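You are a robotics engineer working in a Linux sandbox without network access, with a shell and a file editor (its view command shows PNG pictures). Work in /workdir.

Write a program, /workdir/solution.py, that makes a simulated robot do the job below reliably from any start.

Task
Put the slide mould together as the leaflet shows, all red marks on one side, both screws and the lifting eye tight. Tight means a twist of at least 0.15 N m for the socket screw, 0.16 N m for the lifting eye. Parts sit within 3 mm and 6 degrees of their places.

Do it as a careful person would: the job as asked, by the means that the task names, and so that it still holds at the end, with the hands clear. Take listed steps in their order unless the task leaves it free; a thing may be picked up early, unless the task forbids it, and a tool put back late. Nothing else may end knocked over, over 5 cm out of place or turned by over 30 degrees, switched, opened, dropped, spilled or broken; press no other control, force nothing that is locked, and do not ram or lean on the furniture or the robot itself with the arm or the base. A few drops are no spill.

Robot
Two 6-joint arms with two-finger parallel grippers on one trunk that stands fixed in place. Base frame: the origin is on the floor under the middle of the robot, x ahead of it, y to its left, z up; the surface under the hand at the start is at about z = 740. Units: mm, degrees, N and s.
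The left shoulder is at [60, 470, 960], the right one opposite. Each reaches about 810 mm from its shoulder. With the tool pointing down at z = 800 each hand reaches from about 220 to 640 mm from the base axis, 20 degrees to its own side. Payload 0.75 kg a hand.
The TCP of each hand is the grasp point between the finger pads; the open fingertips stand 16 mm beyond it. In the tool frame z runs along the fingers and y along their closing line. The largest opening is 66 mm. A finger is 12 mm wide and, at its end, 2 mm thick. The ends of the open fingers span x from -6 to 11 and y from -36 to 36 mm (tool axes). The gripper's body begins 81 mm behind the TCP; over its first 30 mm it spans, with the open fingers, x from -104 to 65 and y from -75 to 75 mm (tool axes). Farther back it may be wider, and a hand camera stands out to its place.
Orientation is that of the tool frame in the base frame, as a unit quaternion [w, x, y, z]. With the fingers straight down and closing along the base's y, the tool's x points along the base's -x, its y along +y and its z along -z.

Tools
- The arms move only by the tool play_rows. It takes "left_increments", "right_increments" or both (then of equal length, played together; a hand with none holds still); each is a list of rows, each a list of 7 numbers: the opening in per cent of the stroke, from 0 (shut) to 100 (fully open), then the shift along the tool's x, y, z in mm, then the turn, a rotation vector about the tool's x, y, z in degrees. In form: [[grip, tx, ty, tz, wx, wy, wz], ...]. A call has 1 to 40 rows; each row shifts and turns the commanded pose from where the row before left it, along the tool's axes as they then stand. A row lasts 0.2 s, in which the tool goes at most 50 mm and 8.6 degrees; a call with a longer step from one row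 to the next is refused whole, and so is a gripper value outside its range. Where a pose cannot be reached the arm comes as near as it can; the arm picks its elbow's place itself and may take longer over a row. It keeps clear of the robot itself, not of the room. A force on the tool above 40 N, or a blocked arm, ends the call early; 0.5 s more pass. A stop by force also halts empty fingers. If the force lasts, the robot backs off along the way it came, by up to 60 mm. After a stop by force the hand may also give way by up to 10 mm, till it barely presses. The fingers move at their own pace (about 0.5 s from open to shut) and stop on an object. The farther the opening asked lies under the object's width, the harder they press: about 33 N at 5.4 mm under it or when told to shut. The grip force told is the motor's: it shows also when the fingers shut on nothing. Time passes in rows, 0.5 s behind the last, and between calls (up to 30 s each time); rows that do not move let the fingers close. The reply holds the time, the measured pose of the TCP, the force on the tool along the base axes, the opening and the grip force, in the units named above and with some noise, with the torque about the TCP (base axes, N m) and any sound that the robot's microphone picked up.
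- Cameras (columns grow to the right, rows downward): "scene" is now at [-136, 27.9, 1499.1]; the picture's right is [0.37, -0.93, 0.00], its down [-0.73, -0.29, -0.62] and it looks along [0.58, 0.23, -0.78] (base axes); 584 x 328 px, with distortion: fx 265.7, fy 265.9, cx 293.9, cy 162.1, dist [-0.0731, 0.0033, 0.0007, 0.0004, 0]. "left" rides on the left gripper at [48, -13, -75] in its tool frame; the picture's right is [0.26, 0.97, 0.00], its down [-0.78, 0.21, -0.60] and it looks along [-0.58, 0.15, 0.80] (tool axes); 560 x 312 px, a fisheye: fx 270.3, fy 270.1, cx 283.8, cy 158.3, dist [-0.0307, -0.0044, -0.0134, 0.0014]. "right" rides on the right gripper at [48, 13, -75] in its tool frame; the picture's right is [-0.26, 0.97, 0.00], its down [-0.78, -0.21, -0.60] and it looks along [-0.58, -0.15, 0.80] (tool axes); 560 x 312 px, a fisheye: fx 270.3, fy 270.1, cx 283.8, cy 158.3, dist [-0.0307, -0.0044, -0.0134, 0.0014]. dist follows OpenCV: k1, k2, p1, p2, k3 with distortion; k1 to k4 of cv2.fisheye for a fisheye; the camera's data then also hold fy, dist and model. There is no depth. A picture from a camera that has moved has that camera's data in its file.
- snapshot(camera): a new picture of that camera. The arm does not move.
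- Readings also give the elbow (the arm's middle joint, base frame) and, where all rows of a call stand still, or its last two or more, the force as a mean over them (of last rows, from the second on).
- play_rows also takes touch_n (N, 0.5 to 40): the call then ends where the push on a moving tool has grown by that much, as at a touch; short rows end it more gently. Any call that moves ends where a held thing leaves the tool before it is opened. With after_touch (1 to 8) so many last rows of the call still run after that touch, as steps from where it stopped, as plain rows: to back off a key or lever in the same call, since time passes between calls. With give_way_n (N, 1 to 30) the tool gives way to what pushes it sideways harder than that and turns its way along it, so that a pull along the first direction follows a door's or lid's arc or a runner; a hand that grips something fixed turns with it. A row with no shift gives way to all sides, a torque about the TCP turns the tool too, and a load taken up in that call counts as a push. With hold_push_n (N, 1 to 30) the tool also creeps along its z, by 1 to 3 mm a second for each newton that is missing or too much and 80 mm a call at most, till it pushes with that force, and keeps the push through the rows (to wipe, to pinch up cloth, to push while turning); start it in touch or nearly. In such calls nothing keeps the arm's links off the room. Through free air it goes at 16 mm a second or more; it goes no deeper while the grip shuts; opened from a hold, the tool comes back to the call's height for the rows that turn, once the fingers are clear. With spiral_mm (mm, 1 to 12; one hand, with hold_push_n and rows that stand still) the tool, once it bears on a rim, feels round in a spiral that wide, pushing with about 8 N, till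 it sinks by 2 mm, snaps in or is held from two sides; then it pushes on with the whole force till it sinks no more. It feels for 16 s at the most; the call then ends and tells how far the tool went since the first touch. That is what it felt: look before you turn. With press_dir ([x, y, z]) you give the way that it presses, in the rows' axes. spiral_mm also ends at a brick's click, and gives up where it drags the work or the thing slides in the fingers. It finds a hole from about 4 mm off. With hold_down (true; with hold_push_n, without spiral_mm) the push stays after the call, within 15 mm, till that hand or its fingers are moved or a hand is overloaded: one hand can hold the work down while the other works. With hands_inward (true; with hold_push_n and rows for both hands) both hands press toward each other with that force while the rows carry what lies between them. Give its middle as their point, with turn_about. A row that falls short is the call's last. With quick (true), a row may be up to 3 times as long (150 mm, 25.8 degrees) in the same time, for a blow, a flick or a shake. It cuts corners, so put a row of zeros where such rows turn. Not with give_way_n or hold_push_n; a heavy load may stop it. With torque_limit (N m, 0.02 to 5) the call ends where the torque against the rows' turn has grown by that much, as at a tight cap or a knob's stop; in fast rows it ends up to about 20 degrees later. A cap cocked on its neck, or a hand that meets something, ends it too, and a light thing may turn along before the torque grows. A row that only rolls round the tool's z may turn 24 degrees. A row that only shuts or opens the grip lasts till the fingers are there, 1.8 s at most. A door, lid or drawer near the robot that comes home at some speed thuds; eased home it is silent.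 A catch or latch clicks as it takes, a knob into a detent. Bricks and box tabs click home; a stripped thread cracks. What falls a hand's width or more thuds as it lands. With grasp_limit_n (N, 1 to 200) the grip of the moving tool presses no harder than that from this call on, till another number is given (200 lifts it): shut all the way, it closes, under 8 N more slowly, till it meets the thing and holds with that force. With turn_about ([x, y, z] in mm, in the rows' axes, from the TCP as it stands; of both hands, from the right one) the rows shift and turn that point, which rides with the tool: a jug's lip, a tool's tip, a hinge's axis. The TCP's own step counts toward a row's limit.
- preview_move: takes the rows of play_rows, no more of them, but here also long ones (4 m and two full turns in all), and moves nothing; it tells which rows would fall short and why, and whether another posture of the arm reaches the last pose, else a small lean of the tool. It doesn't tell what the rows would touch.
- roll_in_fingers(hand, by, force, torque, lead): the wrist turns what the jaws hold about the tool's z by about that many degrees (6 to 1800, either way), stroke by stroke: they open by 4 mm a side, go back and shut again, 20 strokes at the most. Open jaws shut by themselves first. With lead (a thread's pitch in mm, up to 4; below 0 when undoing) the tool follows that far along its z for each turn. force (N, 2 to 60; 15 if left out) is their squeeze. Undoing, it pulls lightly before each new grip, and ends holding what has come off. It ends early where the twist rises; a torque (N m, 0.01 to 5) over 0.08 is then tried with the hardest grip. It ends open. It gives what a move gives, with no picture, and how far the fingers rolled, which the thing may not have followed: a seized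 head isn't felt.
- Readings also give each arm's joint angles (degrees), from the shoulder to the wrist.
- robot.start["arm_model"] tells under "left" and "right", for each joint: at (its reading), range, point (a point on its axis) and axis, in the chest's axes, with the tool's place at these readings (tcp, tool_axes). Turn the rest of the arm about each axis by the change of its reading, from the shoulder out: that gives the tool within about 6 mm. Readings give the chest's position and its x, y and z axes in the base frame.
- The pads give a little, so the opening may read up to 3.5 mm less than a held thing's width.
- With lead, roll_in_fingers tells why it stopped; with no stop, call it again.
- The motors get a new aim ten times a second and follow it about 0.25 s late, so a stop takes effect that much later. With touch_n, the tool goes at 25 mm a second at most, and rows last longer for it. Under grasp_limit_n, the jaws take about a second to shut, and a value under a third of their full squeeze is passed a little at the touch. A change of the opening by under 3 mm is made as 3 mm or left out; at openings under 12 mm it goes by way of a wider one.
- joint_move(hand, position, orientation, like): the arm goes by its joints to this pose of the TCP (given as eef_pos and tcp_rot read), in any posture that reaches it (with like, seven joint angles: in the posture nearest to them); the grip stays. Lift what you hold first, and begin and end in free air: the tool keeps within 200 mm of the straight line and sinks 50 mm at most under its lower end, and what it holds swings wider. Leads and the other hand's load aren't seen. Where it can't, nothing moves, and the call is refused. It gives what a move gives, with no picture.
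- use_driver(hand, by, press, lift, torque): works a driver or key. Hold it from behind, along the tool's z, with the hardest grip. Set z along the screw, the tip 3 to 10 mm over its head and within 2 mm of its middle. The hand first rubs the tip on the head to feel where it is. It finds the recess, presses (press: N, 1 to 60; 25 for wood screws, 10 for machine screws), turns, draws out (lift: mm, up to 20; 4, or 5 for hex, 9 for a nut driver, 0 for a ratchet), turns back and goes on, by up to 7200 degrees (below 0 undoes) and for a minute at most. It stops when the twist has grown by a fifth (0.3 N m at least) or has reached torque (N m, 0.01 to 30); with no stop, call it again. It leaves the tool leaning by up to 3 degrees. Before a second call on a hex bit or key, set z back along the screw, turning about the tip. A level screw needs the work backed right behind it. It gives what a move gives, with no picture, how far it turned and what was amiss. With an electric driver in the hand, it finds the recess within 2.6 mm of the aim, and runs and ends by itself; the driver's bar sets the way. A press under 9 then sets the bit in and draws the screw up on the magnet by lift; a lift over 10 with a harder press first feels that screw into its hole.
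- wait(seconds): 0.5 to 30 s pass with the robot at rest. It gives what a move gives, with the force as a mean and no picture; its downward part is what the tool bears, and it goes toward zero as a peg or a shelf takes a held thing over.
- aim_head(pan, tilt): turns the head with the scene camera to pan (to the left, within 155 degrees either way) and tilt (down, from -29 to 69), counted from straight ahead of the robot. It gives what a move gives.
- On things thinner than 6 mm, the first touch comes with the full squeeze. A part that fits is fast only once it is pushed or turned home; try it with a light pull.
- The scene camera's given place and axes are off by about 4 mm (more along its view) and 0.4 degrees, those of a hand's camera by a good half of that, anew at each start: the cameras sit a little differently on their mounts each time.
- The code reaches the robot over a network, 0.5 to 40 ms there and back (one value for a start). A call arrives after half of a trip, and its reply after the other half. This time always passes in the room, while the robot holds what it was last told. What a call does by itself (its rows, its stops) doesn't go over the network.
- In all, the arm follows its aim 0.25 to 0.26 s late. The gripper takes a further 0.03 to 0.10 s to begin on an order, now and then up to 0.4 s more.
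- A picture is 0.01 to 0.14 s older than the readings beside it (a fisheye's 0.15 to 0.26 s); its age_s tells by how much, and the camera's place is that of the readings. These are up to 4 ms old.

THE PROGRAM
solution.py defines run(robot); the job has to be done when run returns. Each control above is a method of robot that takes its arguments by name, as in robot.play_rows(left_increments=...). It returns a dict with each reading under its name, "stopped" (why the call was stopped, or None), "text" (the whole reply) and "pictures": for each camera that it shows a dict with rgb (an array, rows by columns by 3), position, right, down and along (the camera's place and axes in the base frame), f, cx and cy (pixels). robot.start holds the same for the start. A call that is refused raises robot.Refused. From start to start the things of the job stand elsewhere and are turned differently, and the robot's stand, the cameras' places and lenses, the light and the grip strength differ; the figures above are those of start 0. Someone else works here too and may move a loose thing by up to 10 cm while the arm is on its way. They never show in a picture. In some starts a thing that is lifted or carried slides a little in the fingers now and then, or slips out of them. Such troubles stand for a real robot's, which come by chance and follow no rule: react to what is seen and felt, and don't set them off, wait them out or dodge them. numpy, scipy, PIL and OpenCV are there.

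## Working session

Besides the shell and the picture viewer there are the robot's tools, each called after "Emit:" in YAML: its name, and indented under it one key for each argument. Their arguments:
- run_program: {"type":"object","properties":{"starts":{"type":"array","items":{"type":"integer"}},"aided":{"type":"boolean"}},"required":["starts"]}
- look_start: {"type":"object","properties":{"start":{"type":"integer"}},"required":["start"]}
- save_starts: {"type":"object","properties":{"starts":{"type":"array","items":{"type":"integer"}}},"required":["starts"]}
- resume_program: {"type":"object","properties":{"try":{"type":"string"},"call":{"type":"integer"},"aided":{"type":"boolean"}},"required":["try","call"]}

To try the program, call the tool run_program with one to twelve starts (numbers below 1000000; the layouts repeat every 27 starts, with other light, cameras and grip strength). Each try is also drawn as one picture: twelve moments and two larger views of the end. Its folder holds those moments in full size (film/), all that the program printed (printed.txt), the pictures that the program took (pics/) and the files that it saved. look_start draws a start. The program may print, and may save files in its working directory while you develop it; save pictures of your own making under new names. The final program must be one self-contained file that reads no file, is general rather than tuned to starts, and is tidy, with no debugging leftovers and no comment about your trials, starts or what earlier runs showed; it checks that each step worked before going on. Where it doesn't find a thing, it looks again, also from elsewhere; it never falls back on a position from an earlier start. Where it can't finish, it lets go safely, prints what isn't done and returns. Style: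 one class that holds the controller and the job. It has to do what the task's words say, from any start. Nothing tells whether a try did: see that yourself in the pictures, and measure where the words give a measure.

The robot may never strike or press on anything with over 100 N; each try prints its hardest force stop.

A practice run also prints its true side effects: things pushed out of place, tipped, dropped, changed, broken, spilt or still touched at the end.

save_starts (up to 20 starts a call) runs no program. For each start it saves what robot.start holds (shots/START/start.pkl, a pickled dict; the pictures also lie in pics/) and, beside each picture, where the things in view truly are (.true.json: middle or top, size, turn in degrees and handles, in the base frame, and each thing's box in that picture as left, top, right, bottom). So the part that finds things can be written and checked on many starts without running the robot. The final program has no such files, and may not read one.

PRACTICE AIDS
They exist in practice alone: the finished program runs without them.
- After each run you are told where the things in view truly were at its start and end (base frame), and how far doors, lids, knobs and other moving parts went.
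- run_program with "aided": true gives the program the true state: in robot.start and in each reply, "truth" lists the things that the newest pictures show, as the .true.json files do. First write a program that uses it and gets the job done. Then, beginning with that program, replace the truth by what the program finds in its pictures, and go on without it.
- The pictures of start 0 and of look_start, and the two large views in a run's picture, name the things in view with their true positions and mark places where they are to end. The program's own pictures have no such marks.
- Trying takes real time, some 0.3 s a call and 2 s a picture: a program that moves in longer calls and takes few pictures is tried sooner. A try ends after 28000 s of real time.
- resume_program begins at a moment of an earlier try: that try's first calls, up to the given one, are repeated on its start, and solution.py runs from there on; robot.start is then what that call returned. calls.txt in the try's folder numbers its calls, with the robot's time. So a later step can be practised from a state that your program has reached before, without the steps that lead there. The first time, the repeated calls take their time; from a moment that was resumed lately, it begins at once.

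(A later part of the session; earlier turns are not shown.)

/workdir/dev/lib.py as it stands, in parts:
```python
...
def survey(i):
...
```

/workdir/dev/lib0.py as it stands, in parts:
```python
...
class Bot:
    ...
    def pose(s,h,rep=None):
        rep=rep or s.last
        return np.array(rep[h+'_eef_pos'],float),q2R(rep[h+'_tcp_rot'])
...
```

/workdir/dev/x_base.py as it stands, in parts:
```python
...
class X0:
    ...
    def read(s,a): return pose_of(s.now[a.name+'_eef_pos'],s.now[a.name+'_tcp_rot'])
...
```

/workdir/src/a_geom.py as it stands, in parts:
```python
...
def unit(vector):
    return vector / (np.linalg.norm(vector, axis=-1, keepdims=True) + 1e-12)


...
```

```bash
cd /workdir; sed -n 401,780p src/f_job.py
```

```text
        starts = [frame(height * Z) for height in (np.arange(-seat.thread, seat.entry + 5, 4.5) if seat else [0, 4])]
        starts += [frame((4 * way, 0, 3.3), turn(-2.2 * way * Y)) for way in (-1, 1) if kind.large]
        point = carry(part.pose, kind.crown)

        def offers(arm, again):
            tool = self.tool(arm)
            close = [moved(tool, (*back, 0, 0, 0)) for back in ((0, 0, 0), (0, 0, -30), (40, 0, -40), (90, 0, -60))]
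            far = viewpoints(arm, point, 240 if kind.large else 180, (0, -20, 20, 40), (80, -80) if again else (0, 80, -80))
            return far if again or np.linalg.norm(tool[:3, 3] - point) > 130 else close + far

        for again in (False, True):
            view = self.look_at(self.arms, lambda arm: offers(arm, again), [part])
            part.on = None
            under = self.measure(view, carrier, carrier.pose, 3)
            part.on = carrier
            self.note_fit('under', view, carrier, under)  #D
            pose = (under.pose if under.score > 0.45 else carrier.pose) @ nominal
            if seat and part.name == 'washer':
                over, hidden = washer_over(view, pose)
                fits = [self.measure(view, part, over, 0.8, (0.3, 0.3, 0, 0, 0, 0))]
                felt = felt or hidden > 0.25
                self.log('  washer', step_between(pose, over)[:2], hidden)  #D
            else:
                fits = [self.measure(view, part, pose @ start, 2.5, spread) for start in starts]
            found = max(fits, key=lambda found: found.score - 0.003 * abs((found.pose - pose @ inverse(nominal) @ part.place)[2, 3]))
            self.note_fit('seated', view, part, found)  #D
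            self.log('  lies', step_between(pose, found.pose), coloured(view, kind, found.pose))  #D
            if felt or found.score > kind.sure - 0.05 and coloured(view, kind, found.pose) and (found.pose - pose)[2, 3] > -9:
                part.place = nominal @ inverse(pose) @ found.pose
                self.settle(carrier, pose @ inverse(nominal))
                return True
        return False

    def weigh_up(self, view, arm):
        """Tells whether a picture shows how the part lies in the fingers: as gripped, unless it has clearly slid since."""
        part, pivot, tool = arm.part, frame(arm.grasp.middle), view.pose @ inverse(arm.mount)
        others = [new_body(thing.shape, inverse(tool) @ thing.pose) for thing in self.near(tool[:3, 3])]
        bare = Record(**{**vars(view), 'pose': arm.mount, 'screens': view.screens[:1]})
        best = None
        for pitch, roll, aside, up, doubt in WASHER_SLIPS if part.name == 'washer' else SLIPS:
            start = pivot @ frame(axes=turn((roll, pitch, 0))) @ inverse(pivot) @ arm.gripped @ frame((aside, 0, up))
            origin = start if part.name == 'washer' else pivot
            found = fit(bare, [new_body(part.shape, start)], origin, part.kind.slack, doubt, others)
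            margin = 0.04 + 0.06 * (part.name == 'eye') + 0.08 * (up > 0 and not arm.bumped)
            if best is None or found.score > best.score + margin and sum(found.seen) > min(25, 0.75 * sum(best.seen)):
                best = Record(score=found.score, pose=found.pose @ inverse(origin) @ start, seen=found.seen, slid=bool(best))
            if best.score > (0.88 if part.name == 'washer' or arm.bumped else 0.7):
                break
        self.note_hold(bare, arm, best)  #D
        seen = best.score > (0.62 if part.name == 'washer' else part.kind.sure) and sum(best.seen) >= 8
        if seen:
            arm.hold = best.pose
            if best.slid or part.kind.large:
                arm.gripped = best.pose
        view.screens[1:] = [new_body(part.shape, inverse(arm.mount) @ arm.hold)]
        return seen

    # ------------------------------------------------------------ getting to know the place

    def survey(self):
        """Finds the large things, and what else is in the way, in a picture from the head."""
        for arm in self.arms:
            self.park(arm)
        view = self.scene = new_view(self.call('snapshot', camera='scene')['pictures']['scene'])
        large = [thing for thing in self.things[:5] if thing.on is None]
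        if self.calibrated:
            steady = [body for thing in large if thing.pose is not None for body in [thing] + self.riders(thing)]
            found = fit(view, steady, view.pose, (6, 6, 8, 0.5, 0.5, 0.5), 12)
            view.pose = view.pose @ inverse(found.pose) @ view.pose
            self.log('scene camera', found.scores)  #D
        for thing in large:
            if thing.pose is not None and self.measure(view, thing, thing.pose, 3).score > 0.55:
                continue
            best = self.guesses(view, thing, TABLE_AREA)[0]
            if best.score > 0.45:
                self.settle(thing, best.pose)
        self.chart()

    def chart(self):
        """Notes what the head's last picture shows besides the table and the known things."""
        self.offside, self.clutter = table_map(self.scene, self.standing())
        self.wall = back_wall(self.offside)

    def first_sight(self, view, thing):
        """Finds a large thing in a picture from a hand whose place is as yet some degrees and centimetres off."""
        best = None
        for _, pose in spot(view, self.marks(thing, 0), new_ground(square(thing.pose[:3, 3], 45)),
                            yaw_of(thing.pose) + np.arange(-9, 10, 3), 3, 2):
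            ray = view.pose[:3, 3] - pose[:3, 3]
            for height in (0, -14, 14):
                found = self.measure(view, thing, shifted(pose, ray / ray[2] * height), 10)
                again = self.measure(view, thing, found.pose, 10) if found.score < 0.75 else found
                best = max([found, again] + [best] * bool(best), key=lambda guess: guess.score)
                if best.score > 0.75:
                    return best
        return best

    def calibrate_arms(self):
        """Looks at the large things from several sides with each hand, to learn where the arms truly point."""
        sightings = []
        for arm in self.arms:
            self.look(arm)
            own = []
            for name, tilt, roll in SURVEY[arm.name] + [(name, tilt - 10, roll + 35) for name, tilt, roll in SURVEY[arm.name]]:
                thing = self.thing(name)
                if thing.pose is None or len(own) == 6:
                    continue
                tilts = tilt + np.array([0, 10, -10, 20, -20, 30, 40])
                try:
                    view = self.look_at([arm], lambda arm: viewpoints(arm, thing.pose[:3, 3], 260, tilts, [roll], 885), [thing])
                except RuntimeError:
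                    continue
                found = self.first_sight(view, thing)
                self.note_fit('first', view, thing, found)  #D
                if found.score > 0.62:
                    own.append(new_sighting(arm, self.joints(arm), view, thing, found))
            if len(own) < 3:
                raise RuntimeError(f'the {arm.name} hand sees too little to find its bearings')
            sightings += own
        guesses = {thing.name: thing.pose for thing in self.standing()}
        while True:
            places, misfits = calibrate(self.arms, sightings, guesses)
            self.log('misfits', misfits)  #D
            if misfits.max() < 2.5 or len(sightings) <= 8:
                break
            sightings.pop(misfits.argmax())
        for name, pose in places.items():
            self.settle(self.thing(name), pose)
        self.calibrated = True
        self.note_calibration()  #D

    def confirm(self, part, pose):
        """Looks closely, from two sides, at a place on the table where a part may lie; tells whether it does."""
        kind, found = part.kind, []
        for rolls in ((0, 80, -80), (-70, 70, 130, -130, 20)):
            point = middle_of(part, pose)
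            try:
                view = self.look_over(self.arms, new_body(part.shape, pose), point, 250 if kind.large else 190, rolls)
            except RuntimeError:
                break
            likely = [guess for guess in self.guesses(view, part, square(point, 20 if found else 35), 4)
                      if guess.score > kind.sure + (-0.08 if found else 0.03) and guess.colour > kind.plain]
            if not likely or found and np.linalg.norm(middle_of(part, likely[0].pose) - point) > 12:
                return False
            found.append((likely[0].score - angle_between(view.pose[:3, 3] - point, Z) / 150, likely[0]))
            pose = likely[0].pose
        if found:
            self.adopt(part, max(found, key=lambda pair: pair[0])[1])
        return bool(found)

    def locate(self, part):
        """Looks for a part where it last was, from the head, and else all over the table. Tells whether it is found."""
        tried = []

        def follow(view, area, most):
            for guess in self.guesses(view, part, area, 10):
                point = middle_of(part, guess.pose)
                near = min(np.linalg.norm((point - arm.root[:3, 3])[:2]) for arm in self.arms) < 770
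                fresh = all(np.linalg.norm(point - other) > 25 for other in tried)
                likely = guess.score > max(0.55 - guess.colour, 0.28 * (view.fisheye or bool(guess.on)))
                if most and near and fresh and likely and guess.colour > part.kind.plain / 2:
                    tried.append(point)
                    most -= 1
                    if self.confirm(part, guess.pose):
                        return True
            return False

        def search(point, distance):
            try:
                view = self.look_over(self.arms, new_body(SHAPES['insert'], frame(point)), point, distance)
            except RuntimeError:
                return False
            return follow(view, square(point, distance / 2), 2)

        return (part.last is not None and search(np.r_[part.last[:2], TABLE], 300) or follow(self.scene, TABLE_AREA, 5)
                or any(search(point, 340) for point in SWEEP))

    def find(self, thing):
        """Finds a lost thing: in a place into which it may have dropped, or else on the table."""
        for home in sorted(thing.homes, key=lambda home: np.linalg.norm(carry(home.on.pose, home.place[:3, 3]) - thing.last)):
            if np.linalg.norm((carry(home.on.pose, home.place[:3, 3]) - thing.last)[:2]) < 120:
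                self.lodge(thing, home)
                if self.inspect(thing):
                    return
                thing.on = thing.seat = thing.pose = None
        self.survey()
        if thing.pose is None and not self.locate(thing):
            raise RuntimeError(f'the {thing.name} is nowhere to be seen')
        self.chart()

    # ------------------------------------------------------------ taking and putting

    def plan(self, part, seat):
        """The next hop of a part on its way to its seat. Where the way is risky, more places on the table are tried."""
        kind, room = part.kind, self.room(part)
        goal = self.base.pose @ seat.place
        on_rib = part.name == 'washer' and part.on is self.rack and part.place[2, 3] > self.rack.kind.deck + 4
        routes = []
        for spacing in (30, 10):
            stations = [new_station(spins_of(part.pose, spacing // 2) if kind.round else [part.pose], part.seat)]
            stations += stations_for(kind, part.pose, self.arms, room, spacing)
            if part.name == 'eye':
                stations += [new_station([pose], EYE_STAND) for pose in spins_of(self.base.pose @ EYE_STAND.place)]
            stations.append(new_station(spins_of(goal, spacing // 2) if seat.spins else [goal], seat))
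            routes += [route for route in best_routes(kind, self.arms, room, stations) if (route.grasp.short > 0) == on_rib]
            if any(route.cost < RISKY for route in routes):
                break
        if not routes:
            raise RuntimeError(f'there is no way to take the {part.name} to its place')
        route = min(routes, key=lambda route: route.cost + 12 * part.tried.count((route.arm.name, route.number)))
        self.note_route(part, route)  #D
        return route

    def come_down(self, arm, part, grasp, tool):
        """Lowers the open fingers round a part, and does it again if they come to rest too far off."""
        for again in range(3):
            if again:
                self.line(arm, raised(self.tool(arm), 14), 5, free=False)
            self.line(arm, raised(tool, -3.5 * grasp.resting), 6, free=not grasp.resting)
            if grasp.resting and (self.tool(arm) - tool)[2, 3] < -1.5:
                self.sink(arm, tool[2, 3] - 7)
            error = (self.tool(arm) - tool)[:3, 3]
            self.log('  at grasp', error)  #D
            level = part.kind.large or (error[2] < 5.5 if grasp.resting else -1.8 < error[2] < 2.2)
            if level and abs(error @ unit(tool[:3, 0] * (1, 1, 0))) < 2.5:
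                break
        if error[2] > (5.5 if grasp.resting else 3.5):
            raise RuntimeError(f'the fingers did not get down to the {part.name}')
        if grasp.resting and part.name != 'washer':
            self.sync(arm)
            self.sink(arm, self.tool(arm)[2, 3] - 2)

    def take(self, part, route):
        """Picks a part up. Gives False if it has been moved, so that the plan no longer holds."""
        arm, grasp = route.arm, route.grasp
        spin, planned = inverse(part.pose) @ route.start, route.start @ grasp.pose
        top = carry(route.start, part.kind.points)[:, 2].max()
        clear = max(25, top - carry(planned, TIPS)[:, 2].min() + 9)
        arm.opening = grasp.opening
        backs = [(90, 0, -95), (60, 0, -130), (0, 0, -100)] if part.kind.large else [(0, 0, -HOVER), (30, 0, -HOVER - 20)]
        offers = [moved(planned, (*back, 0, 0, 0)) for back in backs] + [raised(planned, HOVER + 25), raised(planned, 150)]
        offers += viewpoints(arm, middle_of(part), 220 if part.kind.large else 150, (0, 20, -20, 40), (0, 80, -80))
        offers = [offer for offer in offers if angle_between(carry(offer, arm.mount[:3, 3]) - middle_of(part), Z) < 58]
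        part.tried.append((arm.name, route.number))
        before, view = part.pose, self.look_at([arm], lambda arm: offers, [part])
        close = self.keep_up_with(view, arm, part.on or part)
        if part.on and not (close and self.sight(view, part)) and not self.inspect(part):
            self.uproot(part)
            raise RuntimeError(f'the {part.name} is not where it was')
        if part.kind.round and abs(before[2, 2]) > 0.9:
            spin = frame(axes=part.pose[:3, :3].T @ route.start[:3, :3])
        tool = part.pose @ spin @ grasp.pose
        if np.linalg.norm(tool[:3, 3] - planned[:3, 3]) > 12 or np.linalg.norm(step_between(planned, tool)[3:]) > 12:
            part.tried.clear()
            return False
        if np.linalg.norm((self.tool(arm) - tool)[:2, 3]) > 12 or np.linalg.norm(step_between(self.tool(arm), tool)[3:]) > 12:
            self.travel(arm, raised(tool, max(clear, min(70, 0.8 * (self.tool(arm) - tool)[2, 3]))))
        self.line(arm, raised(tool, clear), 10)
        view = self.look(arm)
        seen = self.track(view, part.on or part, widely=False) and (not part.on or self.sight(view, part))
        if not seen and close and len(part.tried) < 2:
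            return False
        self.seize(part, route, part.pose @ spin)
        part.tried.clear()
        return True

    def seize(self, part, route, pose):
        """Shuts the fingers on the part under them, lifts it, and sees how it hangs."""
        arm, grasp = route.arm, route.grasp
        self.come_down(arm, part, grasp, pose @ grasp.pose)
        width = self.pinch(arm) if grasp.resting and part.name == 'washer' else self.grip(arm, 0)
        self.log('  shut', width, 'of', grasp.width)  #D
        if not (-2.5 if part.name == 'insert' else -4) < width - grasp.width < 2.5:
            self.grip(arm, grasp.opening)
            raise RuntimeError(f'the fingers did not close on the {part.name} as they should')
        meant = raised(pose @ grasp.pose, (self.tool(arm) - pose @ grasp.pose)[2, 3] * grasp.resting)
        offset = carry(inverse(self.tool(arm)) @ meant, grasp.middle) - grasp.middle
        arm.hold = arm.gripped = frame(offset * (1, 0, 1)) @ inverse(grasp.held)
        arm.part, arm.route, arm.grasp, arm.bumped = part, route, grasp, False
        height, on_table = lift_from(part.seat), part.on is None
        self.uproot(part)
        part.stuck, part.turned = False, 0.0
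        arm.load = load_of(part.kind, arm.hold)
        if part.kind.mass > 0.5 and on_table:
            self.draw_in(arm)
        foot = self.tool(arm)
        self.rise(arm, height)
        self.check_grip(arm)
        if not self.weigh_up(self.look(arm), arm) and part.kind.large:
            arm.load = None
            self.line(arm, foot, 4, free=False)
            self.grip(arm, grasp.opening)
            self.miss(arm)

    def draw_in(self, arm):
        """Slides a gripped part over the table to where the shoulder can lift it."""
        tool = self.tool(arm)
        shift = best_slide(arm, self.room(), tool)
        self.log('  strain', strain(arm, tool, arm.load), 'slide', shift)  #D
        if shift.any():
            load, arm.load = arm.load, None
            try:
                self.line(arm, shifted(tool, shift), 6, free=False)
            finally:
                arm.load = load if arm.part else None
            self.log('  slid', (self.tool(arm) - tool)[:3, 3], strain(arm, self.tool(arm), load))  #D

    def check_grip(self, arm):
        if self.reading(arm, 'opening') < 0.4 * arm.grasp.width:
            self.miss(arm)

    def let_go(self, arm, pose, seat=None):
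        """Opens the fingers on a part that has come to rest at a pose, and rises clear of it."""
        part, grasp = arm.part, arm.grasp
        top = carry(pose, part.kind.points)[:, 2].max() - carry(self.tool(arm), TIPS)[:, 2].min()
        arm.part = arm.load = None
        if seat:
            self.lodge(part, Record(on=self.base, place=inverse(self.base.pose) @ pose, seat=seat))
        else:
            self.settle(part, pose)
        self.grip(arm, grasp.width + 4 if seat and seat.tight else grasp.opening)
        self.rise(arm, max(45, top + 15))

    def set_down(self, arm, pose):
        """Puts the held part on the table."""
        tool = raised(pose @ inverse(arm.hold), arm.grasp.short)
        self.travel(arm, raised(tool, 30))
        self.check_grip(arm)
        self.line(arm, raised(tool, 12), 8)
        arm.load = None
        tall = carry(tool, TIPS)[:, 2].min() > TABLE + 12 and not arm.part.kind.large
        for depth in (-3, -7, -11, -15) if tall else [0.5 if arm.grasp.short else -1.5]:
            self.line(arm, raised(tool, depth), 4, free=False)
            if (self.tool(arm) - tool)[2, 3] > depth + 2:
                break
        shift = (self.tool(arm) @ arm.hold - pose)[:3, 3]
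        self.log('  set down', shift)  #D
        self.let_go(arm, shifted(pose, shift * (1, 1, 0)))

    def lay_down(self, arm):
        """Lowers the held part till it rests on whatever is under it, and lets go."""
        tool, arm.load = self.tool(arm), None
        height = headroom(self.room().near, tool @ arm.hold, arm.part.kind.points)
        self.line(arm, raised(tool, -height - 3), 5, free=False, touch_n=8)
        self.let_go(arm, self.tool(arm) @ arm.hold)

    def line_up(self, arm, seat, place):
        """Brings the held part just over its seat, by sight. Gives the pose that it is to come to."""
        part = arm.part
        above = raised(self.base.pose @ place @ inverse(arm.hold), seat.entry + 18)
        ahead, aside = unit(above[:3, 0] * (1, 1, 0)), unit(above[:3, 1] * (1, 1, 0))
        steps = [100 * ahead, 110 * aside, -110 * aside, 70 * ahead + 70 * aside, 70 * ahead - 70 * aside]
        offers = [shifted(above, step + 12 * Z) for step in steps]
        if not part.name.endswith('plate'):
            offers = [above, raised(above, 15), raised(above, 35), shifted(above, 40 * ahead + 30 * Z)]
        if strain(arm, above, arm.load) > LIFTABLE - 0.5:
            lowest = max(solve(arm, raised(above, 12))[0][1], self.joints(arm)[1] + arm.zeros[1]) + 0.3
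            offers = [raised(offer, height) for height in (0, 25, 50, 75) for offer in offers + [shifted(above, -110 * ahead)]]
            offers = [offer for offer in offers if solve(arm, within_reach(arm, offer))[0][1] < lowest]
        before = self.base.pose
        view = self.look_at([arm], lambda arm: offers, [self.base] + self.riders(self.base))
        self.check_grip(arm)
        self.weigh_up(view, arm)
        close = self.keep_up_with(view, arm, self.base)
        goal = self.base.pose @ place
        if not close or np.linalg.norm((self.base.pose - before)[:2, 3]) > 15:
            if not np.isfinite(grasp_costs(arm, self.room(), goal[None], arm.grasp, seat, True)[0]):
                raise RuntimeError('the base has been moved')
            self.travel(arm, raised(goal @ inverse(arm.hold), seat.entry + 30))
            self.track(self.look(arm), self.base, widely=False)
            goal = self.base.pose @ place
        if np.linalg.norm((self.tool(arm) @ arm.hold - goal)[:2, 3]) > 12:
            self.line(arm, raised(goal @ inverse(arm.hold), seat.entry + 30), 12)
            self.line(arm, raised(goal @ inverse(arm.hold), seat.entry + 14), 8)
            self.weigh_up(self.look(arm), arm)
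        return goal

    def close_in(self, arm, tool, within):
        """Comes down to a pose in free air, and again with a corrected aim till it is within so many mm sideways.
```

```bash
cd /workdir; sed -n 781,1130p src/f_job.py
```

```text
        Every joint takes a run-up, so that its friction acts the same way each time."""
        end, top = joint_path(arm, [tool, raised(tool, 9)])
        way = np.linspace(-1, 0, 5)[:, None] * np.where(end < top, -1, 1) * np.maximum(np.abs(end - top), RUN_UP)
        self.glide(arm, np.vstack([joint_path(arm, straight(arm, self.tool(arm), pose_at(arm, end + way[0]), 8)), end + way[1:]]))
        self.log('  closing in', (self.tool(arm) - tool)[:3, 3])  #D
        for _ in range(3 if strain(arm, tool, arm.load) < LIFTABLE - 0.3 else 0):
            if np.linalg.norm((self.tool(arm) - tool)[:2, 3]) < within:
                break
            aim = arm.aim + (end - arm.zeros - self.joints(arm)).clip(-1, 1)
            self.glide(arm, end + way[2::-2], free=False)
            self.play(arm, aim + way)
            self.log('  closing in', (self.tool(arm) - tool)[:3, 3])  #D

    def bear_down(self, arm, tool):
        """Goes down to a pose at which a heavy part rests, so that the arm no longer carries it."""
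        load, arm.load = arm.load, None
        try:
            self.line(arm, raised(tool, -2.5), 3, free=False)
        finally:
            arm.load = load if arm.part else None

    def rock_in(self, arm, goal, tool):
        """Lowers the core, and shifts it about till both of its tabs drop into their notches. Tells whether they did."""
        self.bear_down(arm, tool)
        for shift in ROCKING:
            gap = (self.tool(arm) - tool)[2, 3]
            self.log('  lowered to', 0, (self.tool(arm) - tool)[:3, 3], self.reading(arm, 'ft_force'))  #D
            if gap < 2.2:
                break
            aside = shifted(tool, goal[:3, :3] @ shift)
            self.sync(arm)
            self.line(arm, raised(aside, gap + 1), 2.5, free=False)
            self.bear_down(arm, aside)
        return (self.tool(arm) - tool)[2, 3] < 2.2

    def lower(self, arm, seat, goal, searching):
        """Lowers the held part into its seat; tells whether it got there. searching: it feels for the way at the rim."""
        part, tool, last = arm.part, goal @ inverse(arm.hold), max(seat.short, arm.grasp.short)
        if solve(arm, tool)[1] < 1:
            raise RuntimeError(f'the {part.name} cannot be put in as it now hangs')
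        if not seat.entry:
            self.close_in(arm, raised(tool, last + 1.3), 0.6)
            self.sink(arm, tool[2, 3] + arm.grasp.short - 1.5)
            return True
        self.close_in(arm, raised(tool, seat.entry + 3), 1.2 if part.kind.large else 0.7)
        self.log('  over seat', step_between(goal, self.tool(arm) @ arm.hold))  #D
        arm.bumped, lag = True, self.joints(arm) - arm.aim
        if part.name == 'core':
            return self.rock_in(arm, goal, tool)
        for depth in [*np.arange(seat.entry - 7, last + 2, -10), last]:
            at_rim = (self.tool(arm) - tool)[2, 3] > seat.entry - 2
            if not depth and part.kind.large:
                self.bear_down(arm, tool)
            elif lag is None:
                self.line(arm, raised(tool, depth or -2.5), 3, free=False)
            else:
                self.sink(arm, tool[2, 3] + min(depth or -2, seat.entry - 6), lag)
            self.log('  lowered to', depth, (self.tool(arm) - tool)[:3, 3], self.reading(arm, 'ft_force'))  #D
            limit = min(depth + min(3.5, 0.4 * seat.entry), seat.entry - 2.2)
            if (self.tool(arm) - tool)[2, 3] > limit and (searching or not at_rim):
                self.seek(arm, 8)
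                lag = None
            gap = (self.tool(arm) - tool)[:3, 3]
            self.log('  then', gap)  #D
            if gap[2] > limit or np.hypot(*gap[:2]) > 6:
                return part.name.endswith('plate') and gap[2] < seat.entry - 9
            if gap[2] < last + 1:
                break
            tool = shifted(tool, gap * (1, 1, 0))
        return part.name != 'eye' or self.stands(arm, goal)

    def stands(self, arm, goal):
        """Looks whether the held part is upright in its hole, and has not just given way in the fingers."""
        self.weigh_up(self.look(arm), arm)
        pose = self.tool(arm) @ arm.hold
        gap = (pose - goal)[:3, 3]
        self.log('  stands', gap, angle_between(pose[:3, 2], Z))  #D
        return angle_between(pose[:3, 2], Z) < 7 and np.hypot(*gap[:2]) < 5 and gap[2] < 3

    def put_in(self, arm, seat, pose):
        """Puts the held part into a seat on the base. The eye gets its first turn there, so that it stands."""
        part, place = arm.part, inverse(self.base.pose) @ pose
        part.homes.append(Record(on=self.base, place=place, seat=seat))
        for ahead, aside, searching in PECKS[-3:] if part.kind.large else PECKS:
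            if seat.spins and solve(arm, self.base.pose @ place @ inverse(arm.hold))[1] < 6:
                places = spins_of(place)
                tools = self.base.pose @ places @ inverse(arm.hold)
                place = places[tool_costs(arm, self.room(), tools, arm.grasp.snug, lift_from(seat), seat.tight).argmin()]
            goal = self.line_up(arm, seat, place)
            peck = turn(Z * heading(self.tool(arm)[:3, 1])) @ (aside, ahead, 0)
            if self.lower(arm, seat, shifted(goal, peck), searching):
                break
            self.rise(arm, max(15, seat.entry + 18 - (self.tool(arm) @ arm.hold - goal)[2, 3]))
        else:
            raise RuntimeError(f'the {part.name} does not go in')
        if seat.thread and part.name == 'eye':
            start = self.tool(arm)
            foot = (goal[:3, 3] + carry(start, arm.hold[:3, 3])) / 2
            self.glide(arm, first_stroke(arm, self.room(), raised(start, -2), foot), free=False)
            part.turned = -turn_of(self.tool(arm) @ inverse(start))[2] % 360
            self.log('  first stroke', part.turned, (self.tool(arm) @ arm.hold - goal)[:3, 3])  #D
            goal = goal @ flat(0, 0, 0, -part.turned)
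        self.let_go(arm, goal, seat)

    # ------------------------------------------------------------ tightening, pressing and checking

    def tighten(self, part):
        """Turns a screw or the eye, which stands in its thread, stroke by stroke till it is tight."""
        seat, room, eye = part.seat, self.room(part), part.name == 'eye'
        foot = carry(self.base.pose, seat.place[:3, 3])
        plans = [plan for plan in (strokes_at(arm, room, foot, eye) for arm in self.arms) if plan]
        if not plans:
            raise RuntimeError(f'there is no room to turn the {part.name}')
        strokes = min(plans, key=lambda plan: plan.cost)
        arm, facing_now, shift, sag = strokes.arm, heading(part.pose[:3, 1]), np.zeros(3), 0.0
        self.log('STROKES', arm.name, strokes.cost, strokes.lean, len(strokes.poses))  #D

        def next_stroke():
            poses = [shifted(pose, shift + Z * max(0, strokes.fall - part.turned / 360 * PITCH)) for pose in strokes.poses]
            askew = [abs((heading(pose[:3, 1]) - facing_now + 90) % 180 - 90) * eye for pose in poses[:-4]]
            return poses[next((index for index, angle in enumerate(askew) if angle < 5.5), int(np.argmin(askew))):]

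        def drawn_from(pose):
            """How far the shut fingers are from a pose, along their closing line and in height."""
            error, across = (self.tool(arm) - pose)[:3, 3], unit(pose[:3, 1] * (1, 1, 0))
            return (error @ across * across + error * Z).clip(-3, 3)

        arm.opening = strokes.opening + 6
        self.travel(arm, raised(next_stroke()[0], 40))
        if not self.track(self.look(arm), self.base, widely=False):
            self.keep_up_with(self.look(arm), arm, self.base)
            raise RuntimeError('the base has been moved')
        shift = (carry(self.base.pose, seat.place[:3, 3]) - foot) * (1, 1, 0)
        self.line(arm, next_stroke()[0], 6, free=False)
        full, stops = 360 * seat.thread / PITCH, []
        for _ in range(int(2 * full / (10 * len(strokes.poses))) + 8):
            poses = next_stroke()
            aims = [raised(pose, -sag) for pose in poses]
            self.grip(arm, strokes.opening)
            self.glide(arm, way_back(arm, self.tool(arm), aims), free=False)
            width = self.grip(arm, 0)
            if not -4 < width - strokes.width < 4:
                raise RuntimeError(f'the fingers lost the {part.name} while turning it')
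            start, errors = self.joints(arm), [drawn_from(poses[0])]
            twist = np.interp(part.turned - full, (300, 750), TWISTS[part.name])
            stop = self.glide(arm, joint_path(arm, aims[1:]), free=False, torque_limit=float(twist))
            angle = sweep_of(arm, start, self.joints(arm))
            part.turned += angle
            facing_now = heading(self.tool(arm)[:3, 1])
            error = np.mean(errors + [drawn_from(poses[-1])] * (not stop), 0)
            shift, sag = shift + 0.7 * error * (1, 1, 0), np.clip(sag + 0.6 * error[2], -3, 4)
            self.note_stroke(arm, part, part.turned, angle, width, stop, poses, twist, error, shift, sag)  #D
            stops.append(bool(stop) and 'left the tool' not in stop and angle < (35 if eye else 60))
            if stops[-1] and sum(stops[-3:]) > 1 and (part.turned > 0.8 * full or sum(stops[-4:]) == 4):
                break
        else:
            raise RuntimeError(f'the {part.name} does not get tight')
        self.grip(arm, strokes.opening)
        self.rise(arm, 45)
        part.place = seat.place @ flat(0, 0, -seat.thread, facing_now - 90 - yaw_of(self.base.pose))
        self.settle(self.base, self.base.pose)

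    def press(self, part):
        """Pushes a part down with the tips of the shut fingers. Gives how far over its seat it is felt to be then."""
        home = self.base.pose @ part.seat.place
        tools = np.array([pose @ new_grasp((0, 0, 0), 0, lean, 0, 0, depth=0).pose
                          for lean in (0, -15, 15, -30, 30) for pose in spins_of(frame(carry(home, part.kind.crown)))])
        room, offers = self.room(part), []
        for arm in self.arms:
            turns = np.array([np.linalg.norm(step_between(self.tool(arm), tool)[3:]) for tool in tools])
            costs = tool_costs(arm, room, raised_all(tools, 2), finger_points(0), 30)
            costs += turns / 60 + 8 * (1 + tools[:, 2, 2]) + 2 * arm.parked
            offers.append((costs.min(), arm, tools[costs.argmin()]))
        cost, arm, tool = min(offers, key=lambda offer: offer[0])
        height = (part.pose - home)[2, 3]
        if np.isfinite(cost):
            arm.opening = 0
            self.travel(arm, raised(tool, max(0, height) + 25))
            self.line(arm, raised(tool, max(0, height) + 10), 5)
            self.line(arm, raised(tool, -12), 3, free=False)
            self.log('  pressed', (self.tool(arm) - tool)[:3, 3], self.reading(arm, 'ft_force'))  #D
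            height = (self.tool(arm) - tool)[2, 3]
            self.line(arm, raised(tool, height + 10), 4, free=False)
            self.line(arm, raised(tool, height + 45), 10)
            arm.opening = 40
        return height

    def finish(self, part):
        """Sees to it that a part in its seat is home there and tight; else it is stuck, and has to be put in anew."""
        def height():
            if not self.inspect(part, felt=part.name == 'washer'):
                self.uproot(part)
                raise RuntimeError(f'the {part.name} is not in its place')
            ends = part.kind.points if part.kind.large else [(0, 0, 0)]
            return (carry(part.place, ends) - carry(seat.place, ends))[:, 2].max() - 0.7 * part.kind.large

        seat, allowed = part.seat, 2.5
        gap = height()
        if part.name == 'washer':
            gap, allowed = np.linalg.norm((part.place - seat.place)[:2, 3]), 1.6
        elif seat.thread and gap < 4:
            self.tighten(part)
            gap = height() + seat.thread
            allowed = 4.5 if part.turned / 360 * PITCH > seat.thread - 1.2 else 2
        elif gap > 2 or part.name.endswith('plug'):
            gap = self.press(part)
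            gap = min(gap, height())
        part.done, part.stuck = gap < allowed, gap > allowed and part.turned < 360
        if part.done:
            part.place = seat.place @ flat(0, 0, -seat.thread, yaw_of(part.place) * seat.spins)
            self.settle(self.base, self.base.pose)
        self.note_done(part, gap)  #D

    # ------------------------------------------------------------ the whole job

    def hop(self, part, seat):
        """Takes a part one hop toward its seat; tells whether it is seen to be home there."""
        route = next((arm.route for arm in self.arms if arm.part is part), None)
        if not route:
            for thing in [self.base] + [home.on for home in part.homes] + [part.on, part]:
                if thing and thing.pose is None:
                    self.find(thing)
            if part.seat is not seat or part.stuck:
                if part.kind.mass > 0.5:
                    self.survey()
                route = self.plan(part, seat)
                if not self.take(part, route):
                    return False
        if route and route.seat:
            self.put_in(route.arm, route.seat, route.end)
        elif route:
            self.set_down(route.arm, route.end)
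        if part.seat is seat:
            self.finish(part)
        return part.done

    def put_aside(self, arm):
        """Puts the held part on the table, where there is room and strength for that."""
        kind, room = arm.part.kind, self.room()
        if headroom(room.near, self.tool(arm) @ arm.hold, kind.points) < 15:
            self.rise(arm, 20)
        tool, out = self.tool(arm), distance_from(arm.root[:3, 3])
        least = out(tool[None, :3, 3])[0] - 30 if strain(arm, tool, arm.load) > LIFTABLE + 0.3 else 0
        stations = table_stations(kind, room, kind.rests, [distance_from(tool[:3, 3])])
        if carry(arm.route.start, kind.points)[:, 2].min() < TABLE + 2 and kind.large:
            stations.append(new_station([arm.route.start], cost=4))
        offers = [(cost + station.cost, pose) for station in stations if out(station.poses[:1, :3, 3])[0] > least
                  for cost, pose in zip(grasp_costs(arm, room, station.poses, arm.grasp, None, True), station.poses)]
        cost, pose = min(offers, key=lambda offer: offer[0], default=(np.inf, None))
        if np.isfinite(cost):
            self.set_down(arm, pose)

    def recover(self):
        """After a mishap, empties the hands if that can be done well, and lifts them clear."""
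        for arm in self.arms:
            if arm.part:
                arm.load = load_of(arm.part.kind, arm.hold)
                self.check_grip(arm)
                self.put_aside(arm)
            elif not arm.parked and clearance(arm, self.room(), self.tool(arm)[None], bulk(arm))[0] < 45:
                self.grip(arm, max(arm.opening, min(STROKE, self.reading(arm, 'opening') + 6)))
                self.rise(arm, 50)

    def persist(self, step, *details):
        """Repeats a step, with a recovery after each mishap, till it tells that it is done."""
        trouble = None
        for _ in range(TRIES):
            try:
                if trouble:
                    self.recover()
                trouble = None
                if step(*details):
                    return
            except (RuntimeError, self.robot.Refused) as error:
                trouble = error
                self.log('TROUBLE', trouble)  #D
        raise RuntimeError(trouble or 'a part could not be put in its place')

    def assemble(self, name, seat):
        """Brings the nearest part of that name into its seat, by as many hops and tries as it takes."""
        def remoteness(part):
            return min(np.linalg.norm((part.pose - arm.root)[:2, 3]) for arm in self.arms) if part.pose is not None else 999

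        self.persist(self.hop, min((thing for thing in self.things if thing.name == name and not thing.done), key=remoteness), seat)

    def fetch_early(self, part):
        """Moves a part to a free place if the mould, once it has grown, would bar the way to it. Tells whether all is well."""
        if part.pose is None and part.last is None:
            return True
        if part.pose is None:
            self.find(part)
        kind, left = part.kind, self.arms[0].root[:3, 3]
        top = new_body(SHAPES['top plate'], self.base.pose @ dict(STEPS)['top plate'].place)
        rooms = self.room(part), new_room(self.standing(part) + [top], self.wall, self.clutter)
        places = table_stations(kind, rooms[1], kind.rests[:1], [distance_from(left, least=430)])
        places = [pose for place in places if place.cost < 2 for pose in place.poses]
        if not places:
            return True
        stations = [new_station(spins_of(part.pose) if kind.round else [part.pose]), new_station(places)]
        now, later = (min(best_routes(kind, self.arms, room, stations), key=lambda route: route.cost, default=None)
                      for room in rooms)
        if not now or later and later.cost < now.cost + 12:
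            return True
        self.note_route(part, now)  #D
        if self.take(part, now):
            self.set_down(now.arm, now.end)
        return False

    def get_ready(self):
        self.call('aim_head', pan=5, tilt=55)
        self.survey()
        self.calibrate_arms()
        self.survey()
        for name in ('insert', 'bush', 'eye'):
            self.locate(self.thing(name))
        self.chart()
        self.note_world()  #D
        for name in ('bush', 'eye'):
            self.persist(self.fetch_early, self.thing(name))

    def leave_off(self):
        """Lets go of whatever is held, and takes both hands clear."""
        for attempt in range(4):
            try:
                for arm in self.arms:
                    if arm.part and attempt:
                        self.lay_down(arm)
                self.recover()
                if not any(arm.part for arm in self.arms):
                    for arm in self.arms:
                        self.park(arm)
                    return
            except (RuntimeError, self.robot.Refused) as trouble:
                print(f'While taking the hands clear: {trouble}.')

    def run(self):
        steps = list(STEPS)
        try:
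            self.get_ready()
            while steps:
                self.assemble(*steps[0])
                steps.pop(0)
            print('The mould is put together.')
        except (RuntimeError, self.robot.Refused) as trouble:
            print(f'Stopped: {trouble}. Not done: {", ".join(name for name, _ in steps)}.')
        self.leave_off()


def run(robot):
    MouldJob(robot).run()
```

```bash
cd /workdir; cat dev/lib.py | head -50; cat dev/views.py | head -40; cat dev/p4.py | head -60
```

```text
import glob,pickle,sys,time
for f in sorted(glob.glob('src/[a-e]_*.py'))+['dev/dbg.py']: exec(compile(open(f).read(),f,'exec'))
RUNS=sorted(glob.glob('runs/02[56]_*')+['runs/024_start19','runs/024_start48','runs/023_start13'],key=lambda r:int(r.split('start')[1])%27)
NAMES={'mould base':'base','tread insert':'insert','last core':'core','parts rack':'rack','guide pin':'pin','socket screw':'screw','sprue bush':'bush','lifting eye':'eye'}
TRUTH={n:{NAMES.get(k,k):v for k,v in T.items()} for n,T in (lambda t:t.items() if hasattr(t,'items') else enumerate(t))(pickle.load(open('dev/truth.pkl','rb'))) }
def tpose(t): return flat(*t['centre'][:2],t['foot_top_z'][0],t['yaw'])
def survey(i):
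    st,log=pickle.load(open(RUNS[i]+'/log.pkl','rb'));S=None;H=[];last=st
    for n,k,r in log:
        if 'left_eef_pos' in r: last=r
        if n!='snapshot': continue
        v=new_view(r['pictures'][k['camera']]);v.truth={};v.hand=k['camera'];v.rep=last
        for t in r['truth']: v.truth.setdefault(NAMES.get(t['name'],t['name']),[]).append(t)
        if k['camera']=='scene': S=S or v
        elif 'cam' in r:
            v.pose,v.mount,op=r['cam'];v.screens=[new_body(finger_shape(op),inverse(v.mount))];v.target=r.get('target');H.append(v)
    return S,H
# offline replay of a logged hand view: job,v=replay(run,call)
exec(open('/workdir/dev/lib.py').read())
exec(compile(open('src/f_job.py').read(),'f_job.py','exec'))
_L={}
class _R: start={}
for _n in re.findall(r'self\.(note_\w+|log|record)\(',open('src/f_job.py').read()) if (re:=__import__('re')) else []: setattr(MouldJob,_n,lambda *a:None)
def logged(run):
    if run not in _L: _L[run]=pickle.load(open(f'runs/{run}/log.pkl','rb'))
    return _L[run]
def picture(run,call):
    F=sorted((f for f in glob.glob(f'runs/{run}/pics/*.png') if '/000_' not in f),key=lambda f:int(f.split('/')[-1].split('_')[0]))
    return F[sum(c[0]=='snapshot' for c in logged(run)['calls'][:call])-1]
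def replay(run,call):
    V=next(v for v in logged(run)['views'] if v['call']==call)
    f=picture(run,call)
    v=new_view(dict(V['data'],rgb=cv2.imread(f)[...,::-1]))
    s=MouldJob(_R());s.calibrated=True;s.wall=np.zeros((len(MAP_X),len(MAP_Y)));s.offside=s.clutter=s.wall>1
    for t,(n,pose,on,place) in zip(s.things,V['things']): t.pose,t.on,t.place=pose,on and s.thing(on),place
    arm=s.arms[V['arm']=='right'];arm.view,arm.mount,arm.hold=v,V['mount'],V['hold']
    arm.part=V['part'] and next(t for t in s.things if t.name==V['part'] and t.pose is None)
    s.V=V;s.arm=arm
    return s,aimed(arm,V['tool'],V['opening'])
import os
exec(open('dev/lib.py').read())
arms=[new_arm('left',1),new_arm('right',-1)]
def world(i):
    T=TRUTH[i];W={}
    for k in ('base','top plate','cavity plate','core','insert','bush'): W[k]=[flat(*T[k][0]['centre'][:2],TABLE,T[k][0]['yaw'])]
    W['eye']=[flat(*T['eye'][0]['centre'][:2],TABLE,T['eye'][0]['yaw'])@KINDS['eye'].rests[0]]
    K=tpose(T['size plug'][0])@flat(-25,50,-22);W['rack']=[K]
    for n,p in RACKED: W.setdefault(n,[]).append(K@frame(p))
    return [Record(name=k,shape=SHAPES[k],kind=KINDS[k],pose=P,done=False) for k,L in W.items() for P in L]
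maps=[]
for i in map(int,sys.argv[1:] or range(27)):
    W=world(i);v,H=survey(i);B=[b for b in W if b.name in('base','top plate','cavity plate','core')];f=fit(v,B,v.pose,(6,6,8,.5,.5,.5),12);v.pose=v.pose@inverse(f.pose)@v.pose
    wide,strange=table_map(v,W);wall=back_wall(wide);base=W[0];s='%2d '%i;t=time.time()
    for name,seat in STEPS:
        part=next(b for b in W if b.name==name and not b.done);kind=KINDS[name];s+=' |'+name[:2];on=None
        if os.environ.get('ONLY') and name[:2] not in os.environ['ONLY'].split(): part.pose=base.pose@seat.place;part.done=True;s=s[:-4];continue
        for hop in range(6):
            room=new_room([b for b in W if b is not part],wall,strange)
            if not maps or maps[-1][0]!=i: maps.append((i,room))
            goal=base.pose@seat.place
            R=[]
            for sp in (30,10):
                st=[new_station(spins_of(part.pose,sp//2) if kind.round else [part.pose],on)]+stations_for(kind,part.pose,arms,room,sp)
                if name=='eye': st+=[new_station([P],EYE_STAND) for P in spins_of(base.pose@EYE_STAND.place)]
                st.append(new_station(spins_of(goal,sp//2) if seat.spins else [goal],seat))
                R+=[r for r in best_routes(kind,arms,room,st) if (r.grasp.short>0)==(name=='washer' and hop==0)]
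                if any(r.cost<45 for r in R): break
                s+=' *'
            r=min(R,key=lambda r:r.cost,default=None)
            if r and os.environ.get('V'): s+=str(r.end[:2,3].round())
            if r is None: s+=' NONE';part.pose=goal;break
            s+=' %s%d'%(r.arm.name[0].upper(),angle_between((r.start@r.grasp.pose)[:3,2],-Z))+('(%d)'%r.cost if hop==0 else '');part.pose=r.end;on=r.seat
            if kind.mass>.5:
                a=r.arm;a.part,a.grasp,a.hold=part,r.grasp,inverse(r.grasp.held);a.load=load_of(kind,a.hold);T=r.start@r.grasp.pose;sh=best_slide(a,room,T);s+='[%.1f'%strain(a,T,a.load)+('>%.1f]'%strain(a,shifted(T,sh),a.load) if sh.any() else ']')+('w' if r.grasp.opening==66 and name=='cavity plate' else '')
            if r.seat is seat: break
        part.done=True
    print(s,'%ds'%(time.time()-t),flush=True)
```

```bash
cd /workdir; cat > /tmp/lean.py <<'E'
exec(open('dev/lib.py').read())
v,H=survey(0);d=v.data
K=np.array([[d['f'],0,d['cx']],[0,d['fy'],d['cy']],[0,0,1]])
def ray(p):
    u=np.array([[[(p[0]+.5)/4-.5+60,(p[1]+.5)/4-.5]]],float);n=cv2.undistortPoints(u,K,np.array(d['dist'],float))[0,0]
    return v.pose[:3,:3]@np.r_[n,1]
e=v.pose[:3,3]
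for C in ([(696,169),(1140,158),(727,477),(1126,466)],[(203,154),(592,153),(260,441),(617,456)]):
    r=[ray(c) for c in C];B=[e+x*(742-e[2])/x[2] for x in r[2:]];w=np.linalg.norm(B[1]-B[0]);u=unit(B[1]-B[0])
    T=[]
    for b,x in zip(B,r[:2]):
        t=((b-e)@u)/(x@u);T.append(e+x*t)
    # same width at top
    best=None
    for s in np.arange(500,1400,2.):
        a=e+unit(r[0])*s;t=(a[2]-e[2])/r[1][2];b=e+r[1]*t
        err=abs(np.linalg.norm(a-b)-w)
        if best is None or err<best[0]: best=(err,a,b)
    print(np.round(B),w,np.round(best[1]),np.round(best[2]))
E
python3 /tmp/lean.py
```

```text
[[ 593.  290.  742.]
 [ 645. -126.  742.]] 419.28539498461043 [743. 310. 998.] [ 798. -106.  998.]
[[612. 834. 742.]
 [615. 416. 742.]] 418.56006272285924 [765. 838. 998.] [768. 419. 998.]
```

```bash
cd /workdir; ls -t /tmp/*.py /tmp/e1* | head -30; grep -l "def scan\|def wiped" /tmp/*.py /tmp/e* dev/*.py 2>/dev/null; ls runs | tail -30 | tr '\n' ' '; cat dev/mock.py | head -70
```

```text
/tmp/lean.py
/tmp/t.py
/tmp/wall.py
/tmp/e11.py
/tmp/e11.py
/tmp/w3.py
/tmp/e10.py
/tmp/e10.py
/tmp/st.py
/tmp/e9.py
/tmp/ord.py
/tmp/e8.py
/tmp/t1.py
/tmp/e7.py
/tmp/e6.py
/tmp/e5.py
/tmp/w17.py
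/tmp/e4.py
/tmp/e3.py
/tmp/e2.py
/tmp/e1.py
/tmp/e1.py
/tmp/sol_keep.py
/tmp/probe.py
/tmp/e.py
/tmp/a.py
036_start6 036_start7 036_start8 037_start0 037_start10 037_start13 037_start15 037_start17 037_start20 037_start21 037_start25 037_start3 037_start5 037_start7 037_start8 038_start21 039_start0 039_start15 039_start21 039_start25 039_start3 039_start7 040_start0 040_start13 040_start15 040_start17 040_start21 040_start25 040_start3 040_start7 # crude kinematic stand-in for the robot, to catch Python errors:  python3 dev/mock.py layout [settings]
import sys,os,subprocess,pickle,time
lay=int(sys.argv[1]);os.chdir('/workdir')
import glob
for f in sorted(glob.glob('src/[a-f]_*.py'))+['dev/g_debug.py']: exec(compile(open(f).read(),os.path.abspath(f),'exec'))
for a in sys.argv[2:]: exec(a)
TR=pickle.load(open('dev/truth.pkl','rb'));T={NAMES.get(k,k):v for k,v in TR[lay].items()}
ST=pickle.load(open('shots/0/start.pkl','rb'));CAM={k:{a:b for a,b in v.items() if a!='rgb'} for k,v in ST['pictures'].items()}
W=[Record(name=k,pose=flat(*T[k][0]['centre'][:2],TABLE,T[k][0]['yaw'])@KINDS[k].rests[0]) for k in ('base','top plate','cavity plate','core','insert','bush','eye')]
t=T['size plug'][0];K=flat(*t['centre'][:2],762,t['yaw'])@flat(-25,50,-22);W+=[Record(name='rack',pose=K)]+[Record(name=n,pose=K@frame(p)) for n,p in RACKED]
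COL={'base':(70,70,72),'rack':(200,150,100),'core':(210,170,40),'size plug':(230,200,30),'date plug':(220,90,40),'bush':(60,60,62),'screw':(40,40,42),'eye':(120,120,122),'pin':(140,140,142)}
def render(data,bodies):
    v=Record(data=data,fisheye=data['model']=='fisheye');P=frame(data['position'],np.array([data['right'],data['down'],data['along']]).T);S=2
    H,Wd=(312,560) if v.fisheye else (328,584);im=np.zeros((H*S,Wd*S,3),np.uint8);im[:]=(165,125,85);items=[]
    def poly(pts,col):
        pts=np.vstack([np.linspace(a,b,6,endpoint=False) for a,b in zip(pts,np.roll(pts,-1,0))]);c=carry(inverse(P),pts)
        if (c[:,2]>3).sum()>2 and (v.fisheye or (c[:,2]>3).all()): cv2.fillPoly(im,[(((project(v,c[c[:,2]>3])+.5)*S-.5)*16).astype(np.int32)],col,cv2.LINE_AA,4)
    for name,sh,pose in sorted(bodies,key=lambda b:(b[0]=='f',carry(b[2],b[1].solids[0].points)[:,2].max())):
        eye=carry(inverse(pose),P[:3,3]);col=np.array((25,25,25) if name=='f' else COL.get(name,(185,185,187)))
        for so in sorted(sh.solids,key=lambda so:-np.linalg.norm(so.points.mean(0)-eye)):
            for pl in so.planes:
                if pl[:3]@eye+pl[3]<=0: continue
                q=so.points[np.abs(so.points@pl[:3]+pl[3])<.05]
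                if len(q)<3: continue
                a=unit(np.cross(pl[:3],[.3,.5,.8]));q=q[cv2.convexHull(np.c_[q@a,q@np.cross(pl[:3],a)].astype(np.float32),returnPoints=False)[:,0]]
                poly(carry(pose,q),(col*(.7+.3*(pose[:3,:3]@pl[:3])[2])).tolist())
        if name in('base','top plate','cavity plate'):
            h={'base':25,'top plate':12,'cavity plate':26}[name];poly(carry(pose,lifted(box(-80,-40.2,-57.8,-50.1),h)),(200,30,30))
            for x,y,r in [(*p,6.4) for p in PIN_HOLES]+[(*p,4.1) for p in SCREW_HOLES]: poly(carry(pose,lifted(circle(x,y,r),h)),(15,15,15))
        if name=='insert':
            for x,r in ((-49,9.2),(-20,3.1),(18,7.2),(52,3.1)): poly(carry(pose,lifted(circle(x,0,r),9)),(90,70,50))
        if name=='washer': poly(carry(pose,lifted(circle(0,0,4.3),1.6)),(60,50,40))
    return cv2.resize(im,(Wd,H),interpolation=cv2.INTER_AREA)
class Mock:
    class Refused(Exception): pass
    def __init__(s):
        s.P={'left':frame((350,49,992),DOWN),'right':frame((423,-322,1033),DOWN)};s.op={'left':66.,'right':66.};s.held={};s.t=0;s.twist={};s.A={'left':new_arm('left',1),'right':new_arm('right',-1)};s.C=dict(s.P);s.start=s.reply()
    def reply(s,stop=None):
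        r=dict(time_s=s.t,stopped=stop,text='taken',pictures={})
        for h,P in s.P.items():
            r.update({h+'_eef_pos':P[:3,3].tolist(),h+'_tcp_rot':np.roll(Rotation.from_matrix(P[:3,:3]).as_quat(),1).tolist(),h+'_opening':s.op[h],h+'_ft_force':[0.,0,0],h+'_torque':[0.,0,0],h+'_joint angles':np.insert(solve(s.A[h],P)[0],2,0)})
        return r
    def wait(s,seconds): s.t+=seconds;return s.reply()
    def aim_head(s,**k): return s.reply()
    def preview_move(s,**k): return dict(text='taken',stopped=None)
    def joint_move(s,hand,position,orientation,like): s.C[hand]=s.P[hand]=pose_of(position,orientation);return s.reply()
    def snapshot(s,camera):
        d=dict(CAM[camera]);B=[(w.name,SHAPES[w.name],w.pose) for w in W]
        if camera=='scene': P=frame((-130,5,1495),turn(Z*5)@turn(Y*55)@np.array([[0,0,1],[-1,0,0],[0,-1,0.]]))
        else:
            P=s.P[camera]@inverse(pose_of(ST[camera+'_eef_pos'],ST[camera+'_tcp_rot']))@frame(d['position'],np.array([d['right'],d['down'],d['along']]).T);B.append(('f',finger_shape(s.op[camera]),s.P[camera]))
        d.update(position=P[:3,3],right=P[:3,0],down=P[:3,1],along=P[:3,2]);d['rgb']=render(d,B)
        tr=[dict(name=w.name,centre=carry(w.pose,(0,0,26) if w.name=='eye' else KINDS[w.name].middle).round(),yaw=yaw_of(w.pose),tilt=angle_between(w.pose[:3,2],Z),foot_top_z=[round(w.pose[2,3]),0]) for w in W]
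        return dict(stopped=None,text='taken',pictures={camera:d},truth=tr)
    def play_rows(s,left_increments=None,right_increments=None,torque_limit=None,**k):
        h='left' if left_increments else 'right';rows=left_increments or right_increments;assert len(rows)<=40
        for r in rows:
            assert np.linalg.norm(r[1:4])<=50 and np.linalg.norm(r[4:])<=8.6 and 0<=r[0]<=100,r
            s.P[h]=s.C[h]=moved(s.C[h],np.array(r[1:],float));s.t+=.2;op=r[0]*.66
            low=carry(s.P[h],TIPS)[:,2].min()-TABLE
            for w in W:
                if w.name in('base','top plate') and (np.abs(carry(inverse(w.pose),s.P[h][:3,3])[:2])<(115,60)).all() and not(h in s.held and s.held[h][0] is w): low=min(low,carry(s.P[h],TIPS)[:,2].min()-w.pose[2,3]-KINDS[w.name].deck)
            if h in s.held:
                w,H=s.held[h];Q=s.P[h]@H;low=min(low,carry(Q,KINDS[w.name].points)[:,2].min()-TABLE+.3*KINDS[w.name].large)
                for n,se in STEPS+[('eye',EYE_STAND)]:
                    G=W[0].pose@se.place
                    if n==w.name and np.linalg.norm((Q-G)[:2,3])<6 and id(w) not in s.twist: low=min(low,(Q-G)[2,3])
            s.P[h]=raised(s.P[h],max(0,-low))
            if solve(s.A[h],s.P[h])[1]<0: print('unreachable',len(DBG.calls),solve(s.A[h],s.P[h]))
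            if op==0 and h not in s.held and s.op[h]>0:
```

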